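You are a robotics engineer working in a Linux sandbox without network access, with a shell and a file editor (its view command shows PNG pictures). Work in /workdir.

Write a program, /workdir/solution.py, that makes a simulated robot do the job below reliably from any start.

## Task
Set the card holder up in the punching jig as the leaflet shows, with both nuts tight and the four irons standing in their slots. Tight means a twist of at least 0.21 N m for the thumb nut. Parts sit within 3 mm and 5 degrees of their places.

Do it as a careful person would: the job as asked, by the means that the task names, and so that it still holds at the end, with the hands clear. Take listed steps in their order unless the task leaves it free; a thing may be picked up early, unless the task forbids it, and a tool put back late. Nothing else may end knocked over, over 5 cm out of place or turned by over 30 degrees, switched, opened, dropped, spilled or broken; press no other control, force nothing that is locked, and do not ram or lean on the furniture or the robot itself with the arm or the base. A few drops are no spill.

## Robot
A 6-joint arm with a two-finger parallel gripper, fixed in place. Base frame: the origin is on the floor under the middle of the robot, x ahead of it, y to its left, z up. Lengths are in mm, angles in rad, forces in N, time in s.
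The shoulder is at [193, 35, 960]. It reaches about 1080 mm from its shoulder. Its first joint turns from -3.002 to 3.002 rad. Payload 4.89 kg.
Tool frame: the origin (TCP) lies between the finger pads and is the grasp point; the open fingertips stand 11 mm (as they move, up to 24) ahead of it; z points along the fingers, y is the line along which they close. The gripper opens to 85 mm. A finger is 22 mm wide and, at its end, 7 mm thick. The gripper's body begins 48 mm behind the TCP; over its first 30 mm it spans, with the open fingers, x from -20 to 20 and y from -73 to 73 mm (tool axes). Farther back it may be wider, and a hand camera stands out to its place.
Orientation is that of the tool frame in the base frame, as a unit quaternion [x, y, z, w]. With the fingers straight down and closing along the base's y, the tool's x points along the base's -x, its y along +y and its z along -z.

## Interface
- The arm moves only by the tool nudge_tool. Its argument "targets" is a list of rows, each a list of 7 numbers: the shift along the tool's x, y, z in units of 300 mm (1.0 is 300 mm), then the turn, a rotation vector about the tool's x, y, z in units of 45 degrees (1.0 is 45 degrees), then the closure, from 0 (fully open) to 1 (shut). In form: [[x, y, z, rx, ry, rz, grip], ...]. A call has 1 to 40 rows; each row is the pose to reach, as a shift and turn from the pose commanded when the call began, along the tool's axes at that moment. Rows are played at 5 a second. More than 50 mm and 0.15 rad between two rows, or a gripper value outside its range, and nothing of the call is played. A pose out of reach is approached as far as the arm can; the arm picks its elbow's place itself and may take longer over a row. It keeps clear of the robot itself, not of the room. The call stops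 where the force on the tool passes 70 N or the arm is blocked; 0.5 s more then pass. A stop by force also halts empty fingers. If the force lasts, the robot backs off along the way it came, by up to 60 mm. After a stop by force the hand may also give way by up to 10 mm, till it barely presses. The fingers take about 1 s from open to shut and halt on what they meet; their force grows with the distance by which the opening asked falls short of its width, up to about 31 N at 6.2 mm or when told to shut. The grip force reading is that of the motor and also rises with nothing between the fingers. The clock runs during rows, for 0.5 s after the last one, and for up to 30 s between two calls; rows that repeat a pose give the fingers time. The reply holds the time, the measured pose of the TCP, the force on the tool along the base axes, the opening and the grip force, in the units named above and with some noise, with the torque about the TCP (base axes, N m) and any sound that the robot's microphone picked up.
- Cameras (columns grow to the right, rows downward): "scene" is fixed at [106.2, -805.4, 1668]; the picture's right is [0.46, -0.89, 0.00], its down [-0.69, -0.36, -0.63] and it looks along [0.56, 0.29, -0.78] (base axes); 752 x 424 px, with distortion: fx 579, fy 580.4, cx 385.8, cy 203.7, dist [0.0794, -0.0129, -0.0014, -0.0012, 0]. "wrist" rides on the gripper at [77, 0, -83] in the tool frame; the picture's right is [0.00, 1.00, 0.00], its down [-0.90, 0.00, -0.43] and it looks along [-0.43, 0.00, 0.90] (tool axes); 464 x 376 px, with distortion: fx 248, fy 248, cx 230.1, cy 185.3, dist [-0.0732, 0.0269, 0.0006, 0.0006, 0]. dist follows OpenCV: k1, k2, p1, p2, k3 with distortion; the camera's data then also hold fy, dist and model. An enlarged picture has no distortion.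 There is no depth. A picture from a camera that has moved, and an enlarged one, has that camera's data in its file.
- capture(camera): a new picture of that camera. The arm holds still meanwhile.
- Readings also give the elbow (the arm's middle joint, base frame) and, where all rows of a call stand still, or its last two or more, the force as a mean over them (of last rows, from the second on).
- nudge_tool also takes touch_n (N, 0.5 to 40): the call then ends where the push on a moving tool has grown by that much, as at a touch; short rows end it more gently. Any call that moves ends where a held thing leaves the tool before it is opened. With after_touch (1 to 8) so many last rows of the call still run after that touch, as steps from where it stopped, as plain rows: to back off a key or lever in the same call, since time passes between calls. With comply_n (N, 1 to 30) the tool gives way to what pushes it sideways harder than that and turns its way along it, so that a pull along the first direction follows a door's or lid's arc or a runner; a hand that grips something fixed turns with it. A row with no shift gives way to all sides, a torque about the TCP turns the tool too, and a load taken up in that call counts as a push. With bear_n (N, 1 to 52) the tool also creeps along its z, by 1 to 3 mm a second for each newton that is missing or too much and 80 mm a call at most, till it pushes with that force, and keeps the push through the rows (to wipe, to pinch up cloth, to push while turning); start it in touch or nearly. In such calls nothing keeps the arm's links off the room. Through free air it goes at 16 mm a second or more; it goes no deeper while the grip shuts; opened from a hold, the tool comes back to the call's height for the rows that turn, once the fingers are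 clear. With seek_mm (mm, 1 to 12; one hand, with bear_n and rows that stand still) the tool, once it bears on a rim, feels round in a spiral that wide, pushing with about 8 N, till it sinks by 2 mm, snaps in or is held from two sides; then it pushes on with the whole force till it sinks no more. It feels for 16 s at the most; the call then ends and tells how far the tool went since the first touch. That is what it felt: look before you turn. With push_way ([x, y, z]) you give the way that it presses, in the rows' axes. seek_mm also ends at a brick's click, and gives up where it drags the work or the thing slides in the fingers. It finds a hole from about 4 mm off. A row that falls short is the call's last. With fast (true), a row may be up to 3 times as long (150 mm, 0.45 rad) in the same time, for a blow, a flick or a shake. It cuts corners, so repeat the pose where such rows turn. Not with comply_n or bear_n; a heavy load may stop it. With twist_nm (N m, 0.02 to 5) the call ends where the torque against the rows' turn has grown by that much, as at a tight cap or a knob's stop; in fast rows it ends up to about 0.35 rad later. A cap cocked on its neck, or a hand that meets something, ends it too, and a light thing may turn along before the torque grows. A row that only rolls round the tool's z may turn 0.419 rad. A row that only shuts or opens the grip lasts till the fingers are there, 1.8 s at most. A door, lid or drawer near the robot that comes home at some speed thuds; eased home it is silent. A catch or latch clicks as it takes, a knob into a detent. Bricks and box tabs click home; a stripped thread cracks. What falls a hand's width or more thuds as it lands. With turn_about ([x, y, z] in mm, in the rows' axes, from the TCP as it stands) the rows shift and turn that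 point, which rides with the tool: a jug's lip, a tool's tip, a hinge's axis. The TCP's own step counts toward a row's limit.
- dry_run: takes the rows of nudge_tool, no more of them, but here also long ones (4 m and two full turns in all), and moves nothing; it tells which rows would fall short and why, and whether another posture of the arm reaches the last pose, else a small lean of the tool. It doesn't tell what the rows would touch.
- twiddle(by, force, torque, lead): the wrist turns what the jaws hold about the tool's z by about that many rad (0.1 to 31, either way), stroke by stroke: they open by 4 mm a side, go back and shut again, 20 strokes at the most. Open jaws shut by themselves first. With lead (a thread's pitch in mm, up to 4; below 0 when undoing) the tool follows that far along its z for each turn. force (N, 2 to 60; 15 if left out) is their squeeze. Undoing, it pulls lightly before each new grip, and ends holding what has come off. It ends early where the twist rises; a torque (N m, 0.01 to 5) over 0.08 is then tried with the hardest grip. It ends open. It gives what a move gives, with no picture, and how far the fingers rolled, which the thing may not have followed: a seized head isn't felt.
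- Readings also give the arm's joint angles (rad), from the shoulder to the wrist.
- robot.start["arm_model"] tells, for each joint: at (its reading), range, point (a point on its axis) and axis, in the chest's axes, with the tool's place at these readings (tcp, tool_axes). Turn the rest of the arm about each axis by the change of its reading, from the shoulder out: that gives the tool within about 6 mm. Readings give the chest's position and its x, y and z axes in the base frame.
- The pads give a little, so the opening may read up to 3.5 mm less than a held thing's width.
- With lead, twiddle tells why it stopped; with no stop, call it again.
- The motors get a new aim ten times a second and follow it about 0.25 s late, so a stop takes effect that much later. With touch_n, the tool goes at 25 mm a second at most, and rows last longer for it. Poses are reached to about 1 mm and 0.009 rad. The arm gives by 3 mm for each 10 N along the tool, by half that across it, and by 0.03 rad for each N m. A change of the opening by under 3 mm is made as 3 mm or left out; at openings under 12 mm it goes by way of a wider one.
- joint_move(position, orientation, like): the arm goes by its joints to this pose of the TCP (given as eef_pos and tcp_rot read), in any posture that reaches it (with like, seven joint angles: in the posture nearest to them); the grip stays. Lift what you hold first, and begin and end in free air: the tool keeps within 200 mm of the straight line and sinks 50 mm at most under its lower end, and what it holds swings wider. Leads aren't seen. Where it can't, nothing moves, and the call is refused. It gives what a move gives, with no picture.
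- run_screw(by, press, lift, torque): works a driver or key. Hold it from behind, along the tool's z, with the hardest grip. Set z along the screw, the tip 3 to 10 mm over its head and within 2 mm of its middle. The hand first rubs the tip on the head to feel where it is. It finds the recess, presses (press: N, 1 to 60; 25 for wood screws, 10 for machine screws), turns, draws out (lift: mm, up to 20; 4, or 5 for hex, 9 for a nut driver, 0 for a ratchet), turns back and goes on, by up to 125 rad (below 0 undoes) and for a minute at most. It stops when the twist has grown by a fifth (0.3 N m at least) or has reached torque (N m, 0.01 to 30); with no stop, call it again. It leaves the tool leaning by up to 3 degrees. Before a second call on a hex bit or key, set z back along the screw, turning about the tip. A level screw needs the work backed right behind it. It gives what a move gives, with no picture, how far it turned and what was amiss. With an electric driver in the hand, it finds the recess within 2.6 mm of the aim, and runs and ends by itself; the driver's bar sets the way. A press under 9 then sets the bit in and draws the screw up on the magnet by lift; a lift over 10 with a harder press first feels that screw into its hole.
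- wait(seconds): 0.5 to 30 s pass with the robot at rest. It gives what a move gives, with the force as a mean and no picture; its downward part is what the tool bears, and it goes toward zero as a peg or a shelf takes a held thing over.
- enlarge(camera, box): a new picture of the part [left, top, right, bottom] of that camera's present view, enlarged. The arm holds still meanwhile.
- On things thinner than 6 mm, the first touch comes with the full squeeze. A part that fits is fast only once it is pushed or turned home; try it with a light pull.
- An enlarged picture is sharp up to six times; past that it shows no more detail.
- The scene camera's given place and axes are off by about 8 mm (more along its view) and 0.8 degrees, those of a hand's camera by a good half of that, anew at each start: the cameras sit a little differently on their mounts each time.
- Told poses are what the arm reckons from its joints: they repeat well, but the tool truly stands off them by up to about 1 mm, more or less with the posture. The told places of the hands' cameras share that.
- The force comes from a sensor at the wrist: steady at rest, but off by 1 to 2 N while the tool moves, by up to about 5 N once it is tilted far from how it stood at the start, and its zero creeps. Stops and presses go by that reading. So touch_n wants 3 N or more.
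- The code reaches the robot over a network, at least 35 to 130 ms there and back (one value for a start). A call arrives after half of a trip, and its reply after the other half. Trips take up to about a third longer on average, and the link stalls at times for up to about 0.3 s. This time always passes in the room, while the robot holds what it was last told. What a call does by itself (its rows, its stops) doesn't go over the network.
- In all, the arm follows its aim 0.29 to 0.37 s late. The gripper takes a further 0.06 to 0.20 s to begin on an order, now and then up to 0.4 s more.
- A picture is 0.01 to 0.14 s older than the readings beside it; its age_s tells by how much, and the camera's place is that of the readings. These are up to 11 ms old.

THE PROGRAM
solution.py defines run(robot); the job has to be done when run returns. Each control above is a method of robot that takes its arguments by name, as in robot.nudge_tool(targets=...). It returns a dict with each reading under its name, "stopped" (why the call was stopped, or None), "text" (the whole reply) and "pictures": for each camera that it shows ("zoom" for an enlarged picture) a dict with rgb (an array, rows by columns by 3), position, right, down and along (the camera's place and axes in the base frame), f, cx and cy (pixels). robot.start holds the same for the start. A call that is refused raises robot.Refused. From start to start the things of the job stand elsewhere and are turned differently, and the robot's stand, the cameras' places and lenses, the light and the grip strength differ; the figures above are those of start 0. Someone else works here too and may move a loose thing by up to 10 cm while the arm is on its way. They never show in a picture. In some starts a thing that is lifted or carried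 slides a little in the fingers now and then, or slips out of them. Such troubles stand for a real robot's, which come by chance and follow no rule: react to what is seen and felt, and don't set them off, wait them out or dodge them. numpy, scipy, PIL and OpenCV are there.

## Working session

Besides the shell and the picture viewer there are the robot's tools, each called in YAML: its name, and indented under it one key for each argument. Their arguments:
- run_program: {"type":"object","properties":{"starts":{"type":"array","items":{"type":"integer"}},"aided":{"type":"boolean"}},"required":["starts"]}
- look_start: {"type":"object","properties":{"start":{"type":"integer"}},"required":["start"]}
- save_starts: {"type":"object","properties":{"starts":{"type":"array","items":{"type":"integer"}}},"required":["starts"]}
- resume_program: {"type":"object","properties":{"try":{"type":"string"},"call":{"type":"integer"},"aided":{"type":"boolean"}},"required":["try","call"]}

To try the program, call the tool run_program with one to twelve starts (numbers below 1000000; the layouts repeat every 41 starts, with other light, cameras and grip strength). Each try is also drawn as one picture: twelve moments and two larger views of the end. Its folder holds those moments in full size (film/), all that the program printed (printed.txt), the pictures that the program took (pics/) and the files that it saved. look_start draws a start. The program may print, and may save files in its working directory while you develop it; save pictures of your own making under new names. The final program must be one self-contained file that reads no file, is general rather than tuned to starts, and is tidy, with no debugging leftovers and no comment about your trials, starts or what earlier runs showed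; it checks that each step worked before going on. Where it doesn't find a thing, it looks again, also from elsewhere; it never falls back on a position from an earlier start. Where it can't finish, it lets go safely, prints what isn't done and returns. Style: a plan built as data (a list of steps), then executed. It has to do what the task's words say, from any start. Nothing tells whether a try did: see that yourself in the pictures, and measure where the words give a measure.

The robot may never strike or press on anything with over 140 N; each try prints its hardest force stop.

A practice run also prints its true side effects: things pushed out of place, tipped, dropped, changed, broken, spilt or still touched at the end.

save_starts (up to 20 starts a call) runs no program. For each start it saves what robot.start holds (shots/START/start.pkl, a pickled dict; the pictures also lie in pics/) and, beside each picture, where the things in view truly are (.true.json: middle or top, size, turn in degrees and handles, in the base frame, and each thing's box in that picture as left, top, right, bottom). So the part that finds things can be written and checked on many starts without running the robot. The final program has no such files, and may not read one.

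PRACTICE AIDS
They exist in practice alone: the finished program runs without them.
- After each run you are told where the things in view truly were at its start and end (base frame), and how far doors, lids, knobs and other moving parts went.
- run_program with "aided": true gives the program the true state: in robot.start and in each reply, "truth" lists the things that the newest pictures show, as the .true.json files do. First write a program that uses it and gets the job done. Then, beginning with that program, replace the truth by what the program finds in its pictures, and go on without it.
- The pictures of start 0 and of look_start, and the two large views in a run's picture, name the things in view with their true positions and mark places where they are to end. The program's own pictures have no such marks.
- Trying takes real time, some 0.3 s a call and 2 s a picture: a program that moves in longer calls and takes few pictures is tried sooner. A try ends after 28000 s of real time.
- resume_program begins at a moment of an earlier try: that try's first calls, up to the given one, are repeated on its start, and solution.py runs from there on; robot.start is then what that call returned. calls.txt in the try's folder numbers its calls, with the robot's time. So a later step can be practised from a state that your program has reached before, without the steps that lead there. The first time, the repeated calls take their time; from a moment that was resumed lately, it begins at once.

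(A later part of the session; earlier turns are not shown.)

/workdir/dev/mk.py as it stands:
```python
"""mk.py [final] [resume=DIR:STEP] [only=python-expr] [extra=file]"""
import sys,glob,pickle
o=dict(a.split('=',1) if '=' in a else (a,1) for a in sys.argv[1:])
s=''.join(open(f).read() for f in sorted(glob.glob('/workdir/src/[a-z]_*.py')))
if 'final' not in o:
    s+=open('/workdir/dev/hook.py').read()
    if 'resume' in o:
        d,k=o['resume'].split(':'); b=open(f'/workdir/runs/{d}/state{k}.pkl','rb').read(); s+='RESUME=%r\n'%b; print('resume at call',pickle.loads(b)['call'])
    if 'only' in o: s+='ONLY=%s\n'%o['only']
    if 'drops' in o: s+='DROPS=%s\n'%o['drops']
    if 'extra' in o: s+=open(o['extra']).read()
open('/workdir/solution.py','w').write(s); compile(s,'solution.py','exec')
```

View /workdir/tmp/m.png

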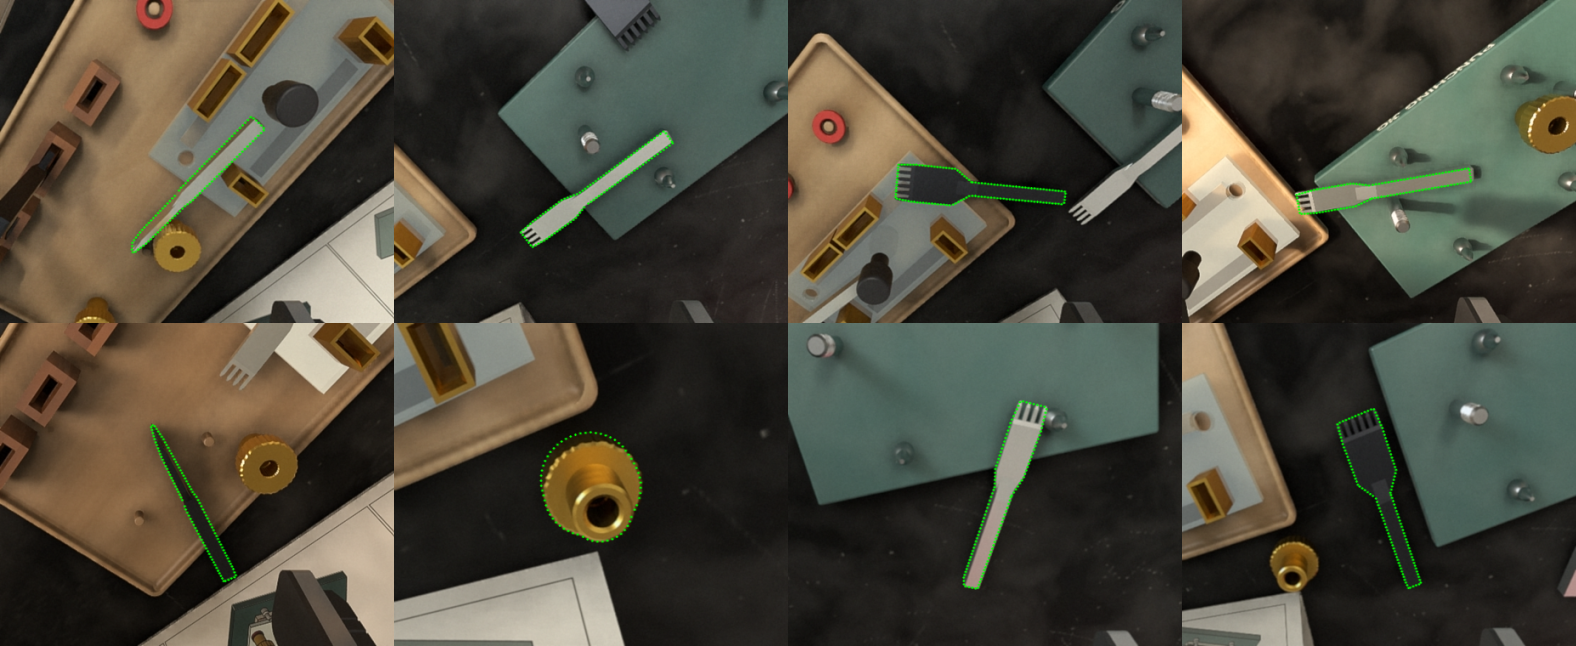

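```bash
cd /workdir; wc -l src/*.py dev/hook.py dev/mk.py; cat src/a_head.py src/b_arm.py
```

```text
   77 src/a_head.py
  172 src/b_arm.py
  211 src/c_eye.py
   87 src/d_search.py
  193 src/e_things.py
  233 src/f_bench.py
  281 src/g_work.py
  102 dev/hook.py
   12 dev/mk.py
 1368 total
"""Set the card holder up in the punching jig, in the order that the leaflet shows.

Lengths are in mm and angles in rad. A pose is a 4x4 matrix. A part's frame lies in the
middle of its top face, with x along its long side and z up.
"""
import math
from dataclasses import dataclass, replace
from functools import lru_cache

import cv2
import numpy as np
from scipy.ndimage import gaussian_filter1d
from scipy.spatial.distance import cdist
from scipy.spatial.transform import Rotation


class Trouble(Exception):
    """A step did not work as it should."""


# ---------------------------------------------------------------- geometry

UP = np.array([0.0, 0.0, 1.0])


def wrap(angle, period=2 * math.pi):
    return (angle + period / 2) % period - period / 2


def unit(vectors):
    return vectors / (np.linalg.norm(vectors, axis=-1, keepdims=True) + 1e-12)


def turned(vector):
    return cv2.Rodrigues(np.asarray(vector, float))[0]


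def turn_of(matrix):
    return Rotation.from_matrix(matrix).as_rotvec()


def frame(place, axes):
    pose = np.eye(4)
    pose[:3, :3], pose[:3, 3] = axes, place
    return pose


def level(x, y, z, yaw=0.0):
    return frame((x, y, z), turned((0, 0, yaw)))


def carry(pose, points):
    return np.asarray(points, float) @ pose[:3, :3].T + pose[:3, 3]


def yaw_of(pose):
    return math.atan2(pose[1, 0], pose[0, 0])


def tilt_of(pose):
    return math.acos(min(1.0, pose[2, 2]))


def stepped(pose, step, pivot=(0, 0, 0)):
    """The pose, shifted along its own axes and turned about one of its points."""
    axes = turned(step[3:])
    return pose @ frame(np.add(step[:3], pivot) - axes @ pivot, axes)


def seen_from(base, pose):
    return np.linalg.inv(base) @ pose


def apart(a, b):
    """Level distance between two poses."""
    return float(np.linalg.norm(a[:2, 3] - b[:2, 3]))


# ---------------------------------------------------------------- the arm

FINGERS_DOWN = frame((0, 0, 0), np.diag([-1.0, 1.0, -1.0]))
FULL_GAP = 85.0
WRIST_RANGE = 2.95
WRIST_BACK, WRIST_LINK, STRETCH = 242.0, 100.0, 810.0


def tip_reach(gap):
    """How far the fingertips stand ahead of the TCP at this opening."""
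    return float(np.interp(gap, (0, 15, 30, 50, 60, 70.4, 78, 85), (24, 24.2, 23.7, 21.2, 19.1, 16.2, 13.6, 10.9)))


def tool_at(place, yaw, lean=0.0):
    """Fingers down, or leaning the way of yaw; the hand camera stands behind the TCP and looks that way."""
    return stepped(level(*place, yaw), (0, 0, 0, 0, -lean, 0)) @ FINGERS_DOWN


def heading(tool):
    return math.atan2(-tool[0, 1], tool[1, 1])


def raised(pose, height):
    return level(0, 0, height) @ pose


def at_height(pose, z):
    return raised(pose, z - pose[2, 3])


class Arm:
    """Moves to poses in the base frame. Rows count from the commanded pose, which is not
    told, so a small Kalman filter keeps track of it from the measured ones."""

    SCATTER = np.diag([0.35 ** 2] * 2 + [0.6 ** 2] + [0.003 ** 2] * 3)

    def __init__(self, robot):
        self.robot = robot
        model = robot.start["arm_model"]
        self.axis = np.array(model["point"][0][:2]) + robot.start["chest position"][:2]
        self.shoulder_z = robot.start["chest position"][2]
        self.side = abs(np.dot(np.subtract(model["tcp"], model["point"][0]), model["axis"][1]))
        self.opening = robot.start["finger_gap"]
        self.lost_at = None
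        self.read(robot.start)
        self.resync()

    def read(self, reply):
        self.reply = reply
        self.pose = frame(reply["eef_pos"], Rotation.from_quat(reply["tcp_rot"]).as_matrix())
        self.gap = reply["finger_gap"]
        self.force = np.array(reply["wrist_force"])
        self.joints = reply["joint angles"]
        return reply

    def resync(self):
        self.aim, self.doubt = self.pose.copy(), 4 * self.SCATTER

    def polar(self, place):
        x, y = np.asarray(place)[:2] - self.axis
        return math.hypot(x, y), math.atan2(y, x)

    def shoulder_turn(self, place):
        radius, bearing = self.polar(place)
        return bearing - math.asin(min(1.0, self.side / radius))

    def wrist_turn(self, tool):
        return wrap(self.shoulder_turn(carry(tool, (0, 0, -WRIST_BACK))) - heading(tool))

    def ceiling(self, tool):
        """The greatest height at which the arm reaches this place with the tool turned so."""
        wrist = carry(at_height(tool, 0), (0, 0, -WRIST_BACK))
        turn = self.shoulder_turn(wrist)
        ahead = np.array([math.cos(turn), math.sin(turn)])
        slope = math.atan2(tool[:2, 2] @ ahead, -tool[2, 2])
        out = (wrist[:2] - self.axis) @ ahead - WRIST_LINK * math.cos(slope)
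        if not 150 < out < STRETCH:
            return 0.0
        return self.shoulder_z - wrist[2] + WRIST_LINK * math.sin(slope) + math.sqrt(STRETCH ** 2 - out ** 2)

    def reaches(self, tool):
        return tool[2, 3] < self.ceiling(tool) and abs(self.wrist_turn(tool)) < WRIST_RANGE

    def path(self, goal, stride):
        """Poses from the present aim to the goal: round the robot, and with the wrist in its range."""
        start = self.aim
        (r0, b0), (r1, b1) = self.polar(start[:3, 3]), self.polar(goal[:3, 3])
        b1 = b0 + wrap(b1 - b0)
        wrist_now = self.joints[6] + wrap(self.wrist_turn(start) - self.joints[6])
        swing = wrap(self.shoulder_turn(goal[:3, 3]) - self.shoulder_turn(start[:3, 3])) - self.wrist_turn(goal) + wrist_now
        swing += wrap(heading(goal) - heading(start) - swing)
        rest = turn_of((turned((0, 0, swing)) @ start[:3, :3]).T @ goal[:3, :3])
        length = math.hypot(r1 - r0, max(r0, r1) * (b1 - b0), goal[2, 3] - start[2, 3])
        count = max(1, math.ceil(length / stride), math.ceil((abs(swing) + np.linalg.norm(rest)) / 0.14))
        shares = np.arange(1, count + 1) / count
        if count > 1 and stride > 15:
            shares = np.r_[0.4 / count, shares[:-1], 1 - 0.3 / count, 1]
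        poses = []
        for s in shares:
            radius, bearing = r0 + s * (r1 - r0), b0 + s * (b1 - b0)
            place = (*(self.axis + radius * np.array([math.cos(bearing), math.sin(bearing)])),
                     start[2, 3] + s * (goal[2, 3] - start[2, 3]))
            poses.append(frame(place, turned((0, 0, s * swing)) @ start[:3, :3] @ turned(s * rest)))
        return poses

    def play(self, poses, **options):
        """One call of rows. Returns why it stopped, or None."""
        start, closure = self.aim, min(1.0, max(0.0, 1 - self.opening / FULL_GAP))
        rows = [[*map(float, step[:3, 3] / 300), *map(float, turn_of(step[:3, :3]) / (math.pi / 4)), closure]
                for step in (seen_from(start, pose) for pose in poses)]
        why = self.read(self.robot.nudge_tool(targets=rows, **options))["stopped"]
        way = poses[-1][:3, 3] - start[:3, 3]
        if why and "left the tool" in why:
            self.lost_at = self.pose
        if why and "row's line" in why and 0 < np.linalg.norm(way) and np.allclose(start[:3, :3], poses[-1][:3, :3], atol=0.01):
            way = way / np.linalg.norm(way)
            self.aim = frame(start[:3, 3] + way * (way @ (self.pose - start)[:3, 3]), start[:3, :3])
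            self.doubt[:3, :3] += np.outer(way, way)
        elif why or set(options) - {"touch_n"}:
            self.resync()
        elif np.linalg.norm((self.pose - poses[-1])[:3, 3]) > 5:
            self.resync()
            why = "it fell short"
        else:
            self.aim = poses[-1]
            if not options and any(apart(pose, start) > 1.5 or abs(pose[2, 0] - start[2, 0]) + abs(pose[2, 1] - start[2, 1]) > 0.01 for pose in poses):
                self.track(way)
        return why

    def track(self, way):
        lever = np.eye(6)
        lever[:3, 3:] = np.cross(np.eye(3), way).T
        doubt = lever @ self.doubt @ lever.T + 0.01 * self.SCATTER
        gain = doubt @ np.linalg.inv(doubt + self.SCATTER)
        step = gain @ np.r_[(self.pose - self.aim)[:3, 3], turn_of(self.pose[:3, :3] @ self.aim[:3, :3].T)]
        self.aim = frame(self.aim[:3, 3] + step[:3], turned(step[3:]) @ self.aim[:3, :3])
        self.doubt = (np.eye(6) - gain) @ doubt

    def move(self, *goals, stride=40.0, **options):
        """Go through the goals in turn. Returns why the arm stopped short, or None."""
        for goal in goals:
            poses = self.path(goal, stride)
            size = 40 if np.allclose(goal[:3, :3], self.aim[:3, :3], atol=0.5) and len(poses) < 39 else 20
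            for first in range(0, len(poses), size):
                part = poses[first:first + size]
                why = self.play(part + part[-1:], **options)
                if why:
                    return why
        return None

    def settle(self, goal, point, within):
        """The arm comes to rest up to a millimetre off its aim, and elsewhere after each little nod.
        Nod until this point of the tool stands over its place at the goal."""
        for count in range(12):
            if np.linalg.norm((carry(goal, point) - carry(self.pose, point))[:2]) < within + 0.02 * count:
                return
            nod = stepped(goal, (0, 0, 0, 0.02 * math.cos(2.4 * count), 0.02 * math.sin(2.4 * count), 0))
            self.play([nod, nod, goal, goal])

    def fingers(self, opening):
        self.opening = opening
        return self.play([self.aim] * 3)

    def rest(self, seconds=0.5):
        self.read(self.robot.wait(seconds=seconds))

    def twiddle(self, **options):
        why = self.read(self.robot.twiddle(**options))["stopped"]
        self.opening = self.gap
        self.resync()
        return why
```

```bash
cd /workdir; cat src/c_eye.py src/d_search.py
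```

```text
# ---------------------------------------------------------------- pictures


class View:
    """One picture, with the camera's place corrected by the error of its mount."""

    def __init__(self, picture, mount=np.zeros(6)):
        self.rgb = picture["rgb"].astype(np.float32)
        u, _, vt = np.linalg.svd(np.array([picture["right"], picture["down"], picture["along"]]).T)
        self.told = frame(picture["position"], u @ vt)
        self.focal = np.array([picture["f"], picture.get("fy", picture["f"])])
        self.centre = np.array([picture["cx"], picture["cy"]])
        self.dist = picture.get("dist", np.zeros(5))
        self.remount(mount)

    def remount(self, mount):
        self.camera = stepped(self.told, mount)
        self.eye = self.camera[:3, 3]

    def project(self, points):
        local = (np.asarray(points, float) - self.eye) @ self.camera[:3, :3]
        flat = local[..., :2] / np.maximum(local[..., 2:], 1.0)
        if np.any(self.dist):
            square = np.minimum((flat ** 2).sum(-1, keepdims=True), 2.0)
            flat = flat * (1 + self.dist[0] * square + self.dist[1] * square ** 2)
        return flat * self.focal + self.centre

    def shows(self, pixels, margin=3):
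        size = np.array(self.rgb.shape[1::-1])
        return ((pixels > margin) & (pixels < size - 1 - margin)).all(-1)

    def sample(self, pixels):
        pixels = pixels.astype(np.float32)
        return cv2.remap(self.rgb, pixels[..., 0], pixels[..., 1], cv2.INTER_LINEAR, borderMode=cv2.BORDER_REPLICATE)


def tones(rgb):
    """Log colours: steps in them do not depend on the exposure or the colour cast."""
    return np.log(rgb + 12.0)


@dataclass
class Outline:
    """Points on a part's edges, in its frame."""
    points: np.ndarray
    along: np.ndarray       # the edge's direction
    outward: np.ndarray     # away from the part
    wall: np.ndarray        # height of the wall below, whose foot is the edge seen from outside
    tints: np.ndarray = None    # mixes of log colours, one of which falls across the edge

    def hollow(self):
        return replace(self, outward=-self.outward)

    def tinted(self, *tints):
        return replace(self, tints=np.array(tints, float))

    def seen(self, eye):
        """The edges of walls that face the eye move down to the wall's foot."""
        facing = ((eye - self.points) * self.outward).sum(1) > 0
        return replace(self, points=self.points - np.outer(facing * self.wall, UP))


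class Solid:
    """A part made of convex pieces, each given by its corners."""

    def __init__(self, pieces, spacing, tints):
        self.pieces, self.spacing, self.tints = pieces, spacing, np.array(tints, float)
        self.points, self.wall = np.concatenate(pieces), np.zeros(1)

    def seen(self, eye):
        """The silhouette from this place."""
        ahead = unit(self.points.mean(0) - eye)
        right = unit(np.cross(ahead, (0.36, 0.48, 0.8)))
        plane = np.linalg.norm(eye) * np.array([right, np.cross(right, ahead)]).T

        def flat(points):
            return (points - eye) @ plane / ((points - eye) @ ahead)[:, None]

        hulls = [piece[cv2.convexHull(flat(piece).astype(np.float32), returnPoints=False)[:, 0]] for piece in self.pieces]
        sides = [(corners, unit(np.roll(corners, -1, 0) - corners)[:, ::-1] * (1, -1)) for corners in map(flat, hulls)]
        points, along = [], []
        for k, hull in enumerate(hulls):
            edges = np.roll(hull, -1, 0) - hull
            marks = np.r_[0, np.cumsum(np.linalg.norm(np.roll(sides[k][0], -1, 0) - sides[k][0], axis=1))]
            stops = np.arange(self.spacing / 2, marks[-1], self.spacing)
            edge = np.searchsorted(marks, stops) - 1
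            spots = hull[edge] + edges[edge] * ((stops - marks[edge]) / np.diff(marks)[edge])[:, None]
            free = np.ones(len(spots), bool)
            for corners, normals in sides[:k] + sides[k + 1:]:
                free &= (flat(spots) @ normals.T - (corners * normals).sum(1)).max(1) > 0.1
            points.append(spots[free])
            along.append(unit(edges[edge][free]))
        points, along = np.concatenate(points), np.concatenate(along)
        return Outline(points, along, unit(np.cross(points - eye, along)), np.zeros(len(points)), self.tints)


def slabs(*sections, at=(0, 0)):
    """The corners of level rectangles, each given by half its length and width, and its height."""
    return np.array([(at[0] + i * half_x, at[1] + j * half_y, z) for half_x, half_y, z in sections for i in (-1, 1) for j in (-1, 1)])


def drum(radius, top, foot):
    return np.concatenate([ring(radius, 32, (0, 0, z)).points for z in (top, foot)])


def curve(points, wall=0.0, face=UP):
    """An edge through these points, running anticlockwise round a face."""
    points = np.asarray(points, float)
    along = unit(np.gradient(points, axis=0))
    return Outline(points, along, np.cross(along, face), np.full(len(points), float(wall)))


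def line(a, b, spacing, margin=0.0, wall=0.0, face=UP):
    a, b = np.array(a, float), np.array(b, float)
    length = np.linalg.norm(b - a)
    shares = np.linspace(margin, length - margin, max(2, int((length - 2 * margin) / spacing) + 1)) / length
    return curve(a + shares[:, None] * (b - a), wall, face)


def joined(outlines):
    return Outline(*(np.concatenate([getattr(each, name) for each in outlines]) for name in ("points", "along", "outward", "wall")))


def box(half_x, half_y, spacing, margin, at=(0, 0, 0), wall=0.0):
    corners = np.array([(-half_x, -half_y, 0), (half_x, -half_y, 0), (half_x, half_y, 0), (-half_x, half_y, 0)]) + at
    return joined([line(corners[k - 1], corners[k], spacing, margin, wall) for k in range(4)])


def ring(radius, count, at=(0, 0, 0), wall=0.0, arc=2 * math.pi):
    angles = math.pi + ((np.arange(count) + 0.5) / count - 0.5) * arc
    outward = np.c_[np.cos(angles), np.sin(angles), np.zeros(count)]
    return Outline(outward * radius + at, np.cross(UP, outward), outward, np.full(count, float(wall)))


def trace(view, outline, pose, reach):
    """Look for the edge within reach (mm) of each point. Returns the points, where in the picture
    their edges are, the edges' normals there, which were found, and the pixels to a mm."""
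    outline = outline.seen(carry(np.linalg.inv(pose), view.eye))
    points = outline.points
    pixels = view.project(carry(pose, points))
    along = unit(view.project(carry(pose, points + 0.1 * outline.along)) - pixels)
    normals = along[:, ::-1] * (1, -1)
    normals *= np.sign(((view.project(carry(pose, points + 0.1 * outline.outward)) - pixels) * normals).sum(1))[:, None]
    scale = view.focal[0] / np.linalg.norm(pose[:3, 3] - view.eye)
    span = math.ceil(max(2.0, reach * scale))
    offsets = np.arange(-span - 3, span + 3.01, 0.5)
    across = pixels[:, None] + normals[:, None] * offsets[None, :, None]
    colours = sum(view.sample(across + k * along[:, None]) for k in (-2, -1, 0, 1, 2)) / 5
    slope = 2 * gaussian_filter1d(colours, 2.0, axis=1, order=1, mode="nearest")
    fall = (-(slope / (colours + 12.0)) @ outline.tints.T).max(2)
    steep = np.linalg.norm(slope, axis=2)
    rows = np.arange(len(points))
    peak = (fall * np.exp(-0.5 * (offsets / span) ** 2))[:, 6:-6].argmax(1) + 6
    near = peak[:, None] + np.arange(-3, 4)
    best = near[rows, steep[rows[:, None], near].argmax(1)]
    before, top, after = (steep[rows, best + k] for k in (-1, 0, 1))
    found_at = offsets[best] + 0.5 * np.clip(0.5 * (before - after) / np.minimum(before - 2 * top + after, -1e-6), -1, 1)
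    found = view.shows(pixels) & (fall[rows, peak] > 0.018) & (top > 1.5)
    return points, pixels + normals * found_at[:, None], normals, found, scale


def solve(misses, sigmas, start, softness):
    """Robust least squares; sigmas tell how far each unknown is likely to be from zero."""
    sigmas, values = np.asarray(sigmas, float), np.array(start, float)
    free = np.flatnonzero(sigmas)
    for _ in range(4):
        miss = misses(values)
        slopes = np.stack([(misses(values + 1e-3 * sigmas * (np.arange(len(sigmas)) == k)) - miss) / 1e-3 for k in free], 1)
        weights = 1 / (softness ** 2 + miss ** 2) / (1 + (miss / (3 * softness)) ** 2)
        normal = slopes.T @ (slopes * weights[:, None]) + np.eye(len(free))
        values[free] -= sigmas[free] * np.linalg.solve(normal, slopes.T @ (weights * miss) + values[free] / sigmas[free])
    return values


def edge_misses(views, traces, pose):
    """How far (mm) the traced edges lie from where the pose puts them."""
    return np.concatenate([((view.project(carry(pose, points[found])) - edges[found]) * normals[found]).sum(1) / scale
                           for view, (points, edges, normals, found, scale) in zip(views, traces)])


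def agreement(views, traces, pose):
    """The share of the outline that lies on edges, among the edges of the direction that fares worst."""
    within = max(0.35, 0.9 / min(scale for *_, scale in traces))
    ways = np.concatenate([normals[found] for _, _, normals, found, _ in traces])[np.abs(edge_misses(views, traces, pose)) < within]
    whole = np.concatenate([normals * np.where(view.shows(edges), 1.0, 0.4)[:, None] for view, (_, edges, normals, *_) in zip(views, traces)])
    return float(np.linalg.eigvals(np.linalg.solve(whole.T @ whole + 1e-6 * np.eye(2), ways.T @ ways)).real.min())


def refine(views, outline, guess, sigmas, reach, pivot=(0, 0, 0)):
    """Fit an outline to the pictures. Returns its pose and how well it agrees with them."""
    step = np.zeros(6)
    for span in [reach * 0.55 ** k for k in range(8) if reach * 0.55 ** k > 0.6] + [0.6, 0.6]:
        traces = [trace(view, outline, stepped(guess, step, pivot), span) for view in views]
        step = solve(lambda values: edge_misses(views, traces, stepped(guess, values, pivot)), sigmas, step, span / 4)
    return stepped(guess, step, pivot), agreement(views, traces, stepped(guess, step, pivot))


def calibrate(views, outline, guess):
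    """Find the error of the hand camera's mount, and the pose of a level part that all the views show."""
    values = np.zeros(9)

    def posed(values):
        for view in views:
            view.remount(values[:6])
        return stepped(guess, np.r_[values[6:8], 0, 0, 0, values[8]])

    for span in (9, 6, 3.5, 2, 1, 0.7):
        traces = [trace(view, outline, posed(values), span) for view in views]
        values = solve(lambda values: edge_misses(views, traces, posed(values)), [4] * 3 + [0.01] * 3 + [10, 10, 0.05], values, span / 4)
    return values[:6], posed(values), agreement(views, traces, posed(values))


def plan_view(view, centre, half, cell):
    """The picture as a map of the level plane through centre, and which of its cells the camera sees."""
    steps = np.arange(-half, half + 1) * cell
    pixels = view.project(np.stack([*np.meshgrid(steps, steps), np.zeros((len(steps),) * 2)], -1) + centre)
    blur = 0.4 * cell * view.focal[0] / np.linalg.norm(centre - view.eye)
    rgb = cv2.GaussianBlur(view.rgb, (0, 0), blur) if blur > 0.5 else view.rgb
    pixels = np.clip(pixels, -10, 10000).astype(np.float32)
    return cv2.remap(rgb, pixels[..., 0], pixels[..., 1], cv2.INTER_LINEAR, borderMode=cv2.BORDER_REPLICATE), view.shows(pixels)


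def edge_maps(rgb, seen, tint, directions):
    """For each direction, how clearly the tint falls that way at or beside each cell."""
    feature = cv2.GaussianBlur((tones(rgb) @ tint).astype(np.float32), (0, 0), 0.8)
    fall = -np.stack(np.gradient(feature)[::-1], -1)
    size = np.linalg.norm(fall, axis=-1) + 1e-6
    clear = seen * size ** 2 / (size ** 2 + 0.05 ** 2)
    maps = []
    for angle in np.arange(directions) * 2 * math.pi / directions:
        agree = np.maximum(0, fall @ (math.cos(angle), math.sin(angle)) / size) ** 8
        maps.append(cv2.blur(cv2.dilate((clear * agree).astype(np.float32), np.ones((3, 3))), (2, 2)))
    return np.array(maps)


def stencil(shape, pose, eye, centre, cell, directions):
    """Some points of the outline, cast from the eye on the map round centre: their cells and the directions that they face."""
    outline = shape.seen(carry(np.linalg.inv(pose), eye))
    picks = np.linspace(0, len(outline.points) - 1, min(len(outline.points), 64)).astype(int)

    def cast(points):
        rays = carry(pose, points[picks]) - eye
        return (eye - centre + rays * (centre[2] - eye[2]) / rays[:, 2:])[:, :2]

    points = cast(outline.points)
    ways = (cast(outline.points + 0.1 * outline.along) - points)[:, ::-1] * (1, -1)
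    ways *= np.sign(((cast(outline.points + 0.1 * outline.outward) - points) * ways).sum(1))[:, None]
    bins = np.rint(np.arctan2(ways[:, 1], ways[:, 0]) / (2 * math.pi) * directions).astype(int) % directions
    return np.rint(points / cell).astype(int), bins


def search(views, shape, poses, radius, cell, count):
    """The likeliest among these poses, each moved level by up to radius. Returns them with their scores, from 0 to 1."""
    directions, inner = 24, math.ceil(radius / cell)
    centre = np.mean([carry(pose, shape.points).mean(0) for pose in poses], axis=0) - shape.wall.mean() / 2 * UP
    eyes = [view.eye if radius < 0.4 * np.linalg.norm(view.eye - centre) else centre + 1e4 * UP for view in views]
    stencils = [[stencil(shape, pose, eye, centre, cell, directions) for eye in eyes] for pose in poses]
    rim, side = max(np.abs(cells).max() for each in stencils for cells, _ in each) + 1, 2 * inner + 1
    maps = [np.max([edge_maps(rgb, seen, tint, directions) for tint in shape.tints], axis=0)
            for rgb, seen in (plan_view(view, centre, inner + rim, cell) for view in views)]
    best, which = np.zeros((side, side), np.float32), np.zeros((side, side), int)
    for index, each in enumerate(stencils):
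        score = sum(sum(edges[k, y:y + side, x:x + side] for k, (x, y) in zip(bins, cells + rim)) / len(bins)
                    for edges, (cells, bins) in zip(maps, each)) / len(views)
        which[score > best] = index
        best = np.maximum(best, score)
    found = []
    for _ in range(count):
        row, column = np.unravel_index(best.argmax(), best.shape)
        found.append((level((column - inner - 0.5) * cell, (row - inner - 0.5) * cell, 0) @ poses[which[row, column]], float(best[row, column])))
        cv2.circle(best, (int(column), int(row)), max(2, round(0.4 * rim)), 0, -1)
    return found


def size_of(shape):
    return float(np.linalg.norm(shape.points - shape.points.mean(0), axis=1).max())


def grain(shape):
    """The cell of a map and the step in yaw that suit a shape's size."""
    cell = float(np.clip(min(size_of(shape) / 25, np.ptp(shape.points[:, :2], axis=0).min() / 6), 0.7, 3.0))
    return cell, 1.5 * cell / size_of(shape)


def swung(pose, yaws, pivot=(0, 0, 0)):
    """The pose, turned by each of these about the vertical through one of its points."""
    return [stepped(pose, (0, 0, 0, *(yaw * pose[2, :3])), pivot) for yaw in yaws]


def locate(views, shape, guess, sigmas, radius, swing):
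    """The best fit within radius and swing of the guess, and its agreement."""
    fits = [refine(views, shape, guess, sigmas, 3.0)]
    if fits[0][1] < 0.6:
        cell, step = grain(shape)
        poses = swung(guess, step * np.arange(-int(swing / step), int(swing / step) + 1))
        fits += [refine(views, shape, pose, sigmas, 2.5 * cell) for pose, _ in search(views, shape, poses, radius, cell, 3)]
    return max(fits, key=lambda fit: fit[1])
```

```bash
cd /workdir; cat src/e_things.py
```

```text
# ---------------------------------------------------------------- the things

USUAL_BENCH = 750.0
TRAY_FLOOR = 5.0
STUD = (54.55, -14.0)
STUD_TOP = 36.4
SLEEVE_TOP = 40.1
THREAD_PITCH = 1.25
NUT_RUN = 10.0          # from resting on the stud to tight
TIGHT = 0.32            # N m, well over the 0.21 that is asked


def patch(half_x, half_y, z, at=(0, 0), spacing=14.0):
    """Points all over a level rectangle."""
    xs, ys = (np.linspace(-half, half, math.ceil(2 * half / spacing) + 1) for half in (half_x, half_y))
    return np.array([(at[0] + x, at[1] + y, z) for x in xs for y in ys])


def relief(*blocks):
    """Close points on the tops of blocks, each given by its middle, half its length and width, and its top."""
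    return np.concatenate([patch(half_x, half_y, z, (x, y), 4.0) for x, y, half_x, half_y, z in blocks])


def rim(half_x, half_y):
    return [block for side in (-1, 1) for block in ((side * (half_x - 2), 0, 2, half_y, 0), (0, side * (half_y - 2), half_x, 2, 0))]


@dataclass(frozen=True, eq=False)
class Fixture:
    """The jig or a tray."""
    name: str
    outline: Outline
    height: float
    score: float        # the least that a true sighting gets
    relief: np.ndarray


@dataclass(frozen=True)
class Grip:
    width: float
    opening: float      # on the way in
    release: float      # on letting go
    depth: float        # of the fingertips under the top face
    squeeze: float = FULL_GAP
    offset: float = 0.0     # along the part's y
    turn: float = 0.0       # of the hand from the part's x


@dataclass(frozen=True, eq=False)
class Kind:
    name: str
    outline: Outline
    half: tuple         # half its length and width
    height: float
    period: float       # the turn after which it is the same again; 0 if it is round
    grip: Grip
    tray: Fixture
    homes: tuple        # where the tray keeps it: x and y, and its top's height over the bench
    slack: float        # how far over its seat it may be let go
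    guide: float = STUD_TOP     # the top of what guides it to its seat
    front: Outline = None       # what the hand camera sees of it in the fingers
    crest: np.ndarray = None    # its highest points

    def top(self):
        return patch(*self.half, 0) if self.crest is None else self.crest

    def foot(self):
        return patch(*self.half, -self.height)


def pocket_outline():
    xs = np.linspace(47, -47, 24)
    return joined([line((-50, 19, 0), (-50, -19, 0), 4, 4, 1.5), line((-50, -19, 0), (50, -19, 0), 4, 5, 1.5),
                   line((50, -19, 0), (50, 19, 0), 4, 4, 1.5), curve(np.c_[xs, 15 - 4 * np.cos(xs * math.pi / 50), 0 * xs], 1.5)])


def iron_front(blade):
    """The edges of an iron seen along its blade, of which this is half the width."""
    edges = [((-4, -3.2, 0), (-4, 3.2, 0), 0.8), ((-4, -1.2, -60), (-4, 1.2, -60), 0.6), ((-blade, -1.2, -70.3), (-blade, 1.2, -70.3), 0.6)]
    for side in (-1, 1):
        edges += [((-4, 4 * side, -37), (-4, 4 * side, -55), 2), ((-4, 3.8 * side, -57.5), (-4, 2.4 * side, -65), 1.5),
                  ((-blade, 1.8 * side, -72), (-blade, 1.8 * side, -92), 2.5)]
    return joined([line(a, b, spacing, face=(-1, 0, 0)) for a, b, spacing in edges]).tinted(*ANY_STEP)


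def iron_body(blade, tints):
    return Solid([slabs((4, 4, 0), (4, 4, -56.5), (4, 3.3, -60)), slabs((4, 3.3, -60), (blade, 1.8, -70.3), (blade, 1.8, -94), (blade - 1, 0.8, -104.5))], 2.0, tints)


ANY_STEP = [sign * np.array(tint) for tint in ((0.4, 0.4, 0.4), (1, 0, -1), (1, -1, 0)) for sign in (1, -1)]
BRASS = (0, 1.2, -0.6)
SLEEVES = [((side * 45.5, 19, 0), 5.37, 10.47) for side in (-1, 1)] + [((side * 16, -28, 0), 14.45, 5.38) for side in (-1, 1)]
NUT_BODY = Solid([drum(13.7, 0, -12), drum(8, -12, -31)], 1.5, [BRASS])
STUD_TOPS = joined([ring(3.4, 16, (side * STUD[0], STUD[1], STUD_TOP - 0.5)) for side in (-1, 1)]).tinted((0.7, 0, 0))

JIG = Fixture("punching jig", box(84.9, 54.9, 4, 5, wall=13).tinted((-1, 1.1, 0)), 14, 0.55,
              relief((0, 0, 85, 55, 0), *((x, y, 3, 3, 23) for x in (-36, 36) for y in (-37, 37)),
                     *((side * STUD[0], STUD[1], 3, 3, STUD_TOP) for side in (-1, 1))))
LEATHER_TRAY = Fixture("leather tray", box(194.3, 64.3, 8, 12, wall=12).tinted((0.5, 0, 0)), 12, 0.77,
                       relief(*rim(194, 64), *((x, 0, 5, 24, 1) for x in (-28, 28)), *((x, 0, 5, 11, 0.5) for x in (97, 153))))
IRON_TRAY = Fixture("iron tray", box(149.3, 79.3, 8, 12, wall=12).tinted((0.5, 0, 0)), 12, 0.77,
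                    relief(*rim(149, 79), (-70, 10, 50, 5, -1), (-70, 52, 30, 4, -1), *((x, -45, 4, 4, 1) for x in (-115, -65)),
                           *((x, -49, half, 8, 20) for x, half in ((-15, 12), (30, 16), (75, 12), (120, 16)))))

PAD = Kind("punching pad", box(50, 32, 4, 3, wall=10).tinted((0, 0, 1)), (50, 32), 10, math.pi,
           Grip(64, 78, 72, 7.5), LEATHER_TRAY, ((-125, 0, 15),), 3.0)
BACK = Kind("tan back panel", box(50, 34, 4, 5, wall=1.5).tinted((1, 0, -1)), (50, 34), 2, math.pi,
            Grip(68, 80, 75, 5, squeeze=3), LEATHER_TRAY, ((0, 0, 15),), 2.5)
POCKET = Kind("brown pocket panel", pocket_outline().tinted((0, -1, 0), (1, -1, 0)), (50, 19), 2, 2 * math.pi,
              Grip(31, 48, 36, 4.3, squeeze=3, offset=-3.5), LEATHER_TRAY, ((125, 0, 14.5),), 3.8)
PLATE = Kind("clear guide plate",
             Solid([slabs((x, y, 0), (x, y, -20.6), at=at) for at, x, y in SLEEVES], 2.5, [BRASS]),
             (66, 34), 26.1, 2 * math.pi, Grip(20, 34, 30, 1.5, offset=2, turn=math.pi / 2), IRON_TRAY, ((-70, 30, 35.6),), 3.0,
             crest=np.concatenate([patch(x, y, 0, at) for at, x, y in SLEEVES] + [patch(8, 8, 15.3, (0, 2))]))
WASHER = Kind("fibre washer", ring(9, 32, wall=4).tinted((1, -1.2, 0)), (7, 7), 4, 0,
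              Grip(18, 30, 23, 5), IRON_TRAY, ((-115, -45, 17), (-65, -45, 17)), 10.0)
NUT = Kind("thumb nut", joined([ring(13.6, 40), ring(4.45, 16).hollow()]).tinted(BRASS), (11, 11), 31, 0,
           Grip(28, 40, 40, 12), IRON_TRAY, ((50, 35, 36), (110, 35, 36)), 1.5,
           front=joined([ring(13.6, 40), ring(4.45, 16).hollow(), ring(8, 14, (0, 0, -31), arc=2.4)]).tinted(BRASS))
NARROW = Kind("narrow stitching iron", box(4, 4, 0.9, 0.8).tinted((0, 0, 0.7)), (7, 4), 105, math.pi,
              Grip(8, 26, 20, 26), IRON_TRAY, ((-15, -49, 110), (75, -49, 110)), 14.0, SLEEVE_TOP, iron_front(7))
WIDE = Kind("wide stitching iron", box(4, 4, 0.9, 0.8).tinted((-1, 0, 1), (-0.5, 0, 0)), (11, 4), 105, math.pi,
            Grip(8, 26, 20, 26), IRON_TRAY, ((30, -49, 110), (120, -49, 110)), 14.0, SLEEVE_TOP, iron_front(11))
KINDS = (PAD, BACK, POCKET, PLATE, WASHER, NUT, NARROW, WIDE)

# The leaflet leans back behind the iron tray; these points, in that tray's frame, cover it with some room to spare.
LEAFLET = np.array([(x, 95 - 0.2 * x + back, min(265, 1.37 * back) - IRON_TRAY.height)
                    for x in range(-140, 341, 20) for back in range(0, 241, 15)])


@lru_cache(maxsize=None)
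def hand_points(gap):
    """Points on the underside of the hand and its camera, in the tool's frame."""
    fingers = [patch(half_x, out / 2, z, (0, side * (gap + out) / 2))
               for side in (-1, 1) for half_x, out, z in ((11, 8, tip_reach(gap)), (14, 22, -15))]
    return np.concatenate(fingers + [patch(20, max(55, gap / 2 + 31), -48), patch(38, 60, -80), patch(28, 25, -62, (72, 0))])


@lru_cache(maxsize=None)
def fingertip_points(*gaps):
    """Close points on the ends of the fingers at these openings, in the tool's frame."""
    return np.concatenate([patch(11, 3.5, tip_reach(gap) - back, (0, side * (gap / 2 + 3.5)), 4.0)
                           for gap in gaps for side in (-1, 1) for back in (0, 8, 16)])


def clearance(points, tops, slack):
    """The least room between these points and the things under these tops."""
    return float(np.maximum(cdist(points[:, :2], tops[:, :2]) - slack, points[:, 2:] - tops[:, 2]).min(initial=99))


def grasp_of(kind, turn, lean=0.0, shift=0.0):
    """The tool's pose in the frame of a part that it holds, turned, leaning and shifted along the part so."""
    grip, tool = kind.grip, tool_at((0, 0, 0), kind.grip.turn + turn, lean)
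    pad = carry(tool, [(x, 0, tip_reach(grip.width) - back) for x in range(-11, 12) for back in range(37)])
    lowest = pad[:, 2].min()
    middle = pad[pad[:, 2] < lowest + grip.depth + kind.top()[:, 2].max()].mean(0)
    return level(shift - middle[0], grip.offset - middle[1], -grip.depth - lowest) @ tool


@dataclass(eq=False)
class Part:
    """One of the loose things: where it was last seen, or else where it is to be looked for first."""
    kind: Kind
    pose: np.ndarray
    lost: bool = False      # it has to be looked for
    astray: bool = False    # it lies elsewhere than in its place in the tray


@dataclass(frozen=True, eq=False)
class Step:
    action: str
    kind: Kind
    seat: np.ndarray    # in the jig's frame
    where: str = ""

    def __str__(self):
        return " ".join(filter(None, (self.action, "the", self.where, self.kind.name)))


SIDES = (("left", -1), ("right", 1))
PLAN = [
    Step("lay", PAD, level(0, 0, 10)),
    Step("lay", BACK, level(0, 0, 12)),
    Step("lay", POCKET, level(0, -15, 14)),
    Step("lay", PLATE, level(0, 0, SLEEVE_TOP)),
    *(Step("lay", WASHER, level(side * STUD[0], STUD[1], 23.5, math.pi / 2), where) for where, side in SIDES),
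    *(Step("screw on", NUT, level(side * STUD[0], STUD[1], 54.8, math.pi / 2), where) for where, side in SIDES),
    *(Step("tighten", NUT, level(side * STUD[0], STUD[1], 54.8, math.pi / 2), where) for where, side in SIDES),
    *(Step("stand", NARROW, level(side * 45.5, 19, 117, math.pi / 2), where) for where, side in SIDES),
    *(Step("stand", WIDE, level(side * 16, -28, 119), where) for where, side in SIDES),
]
```

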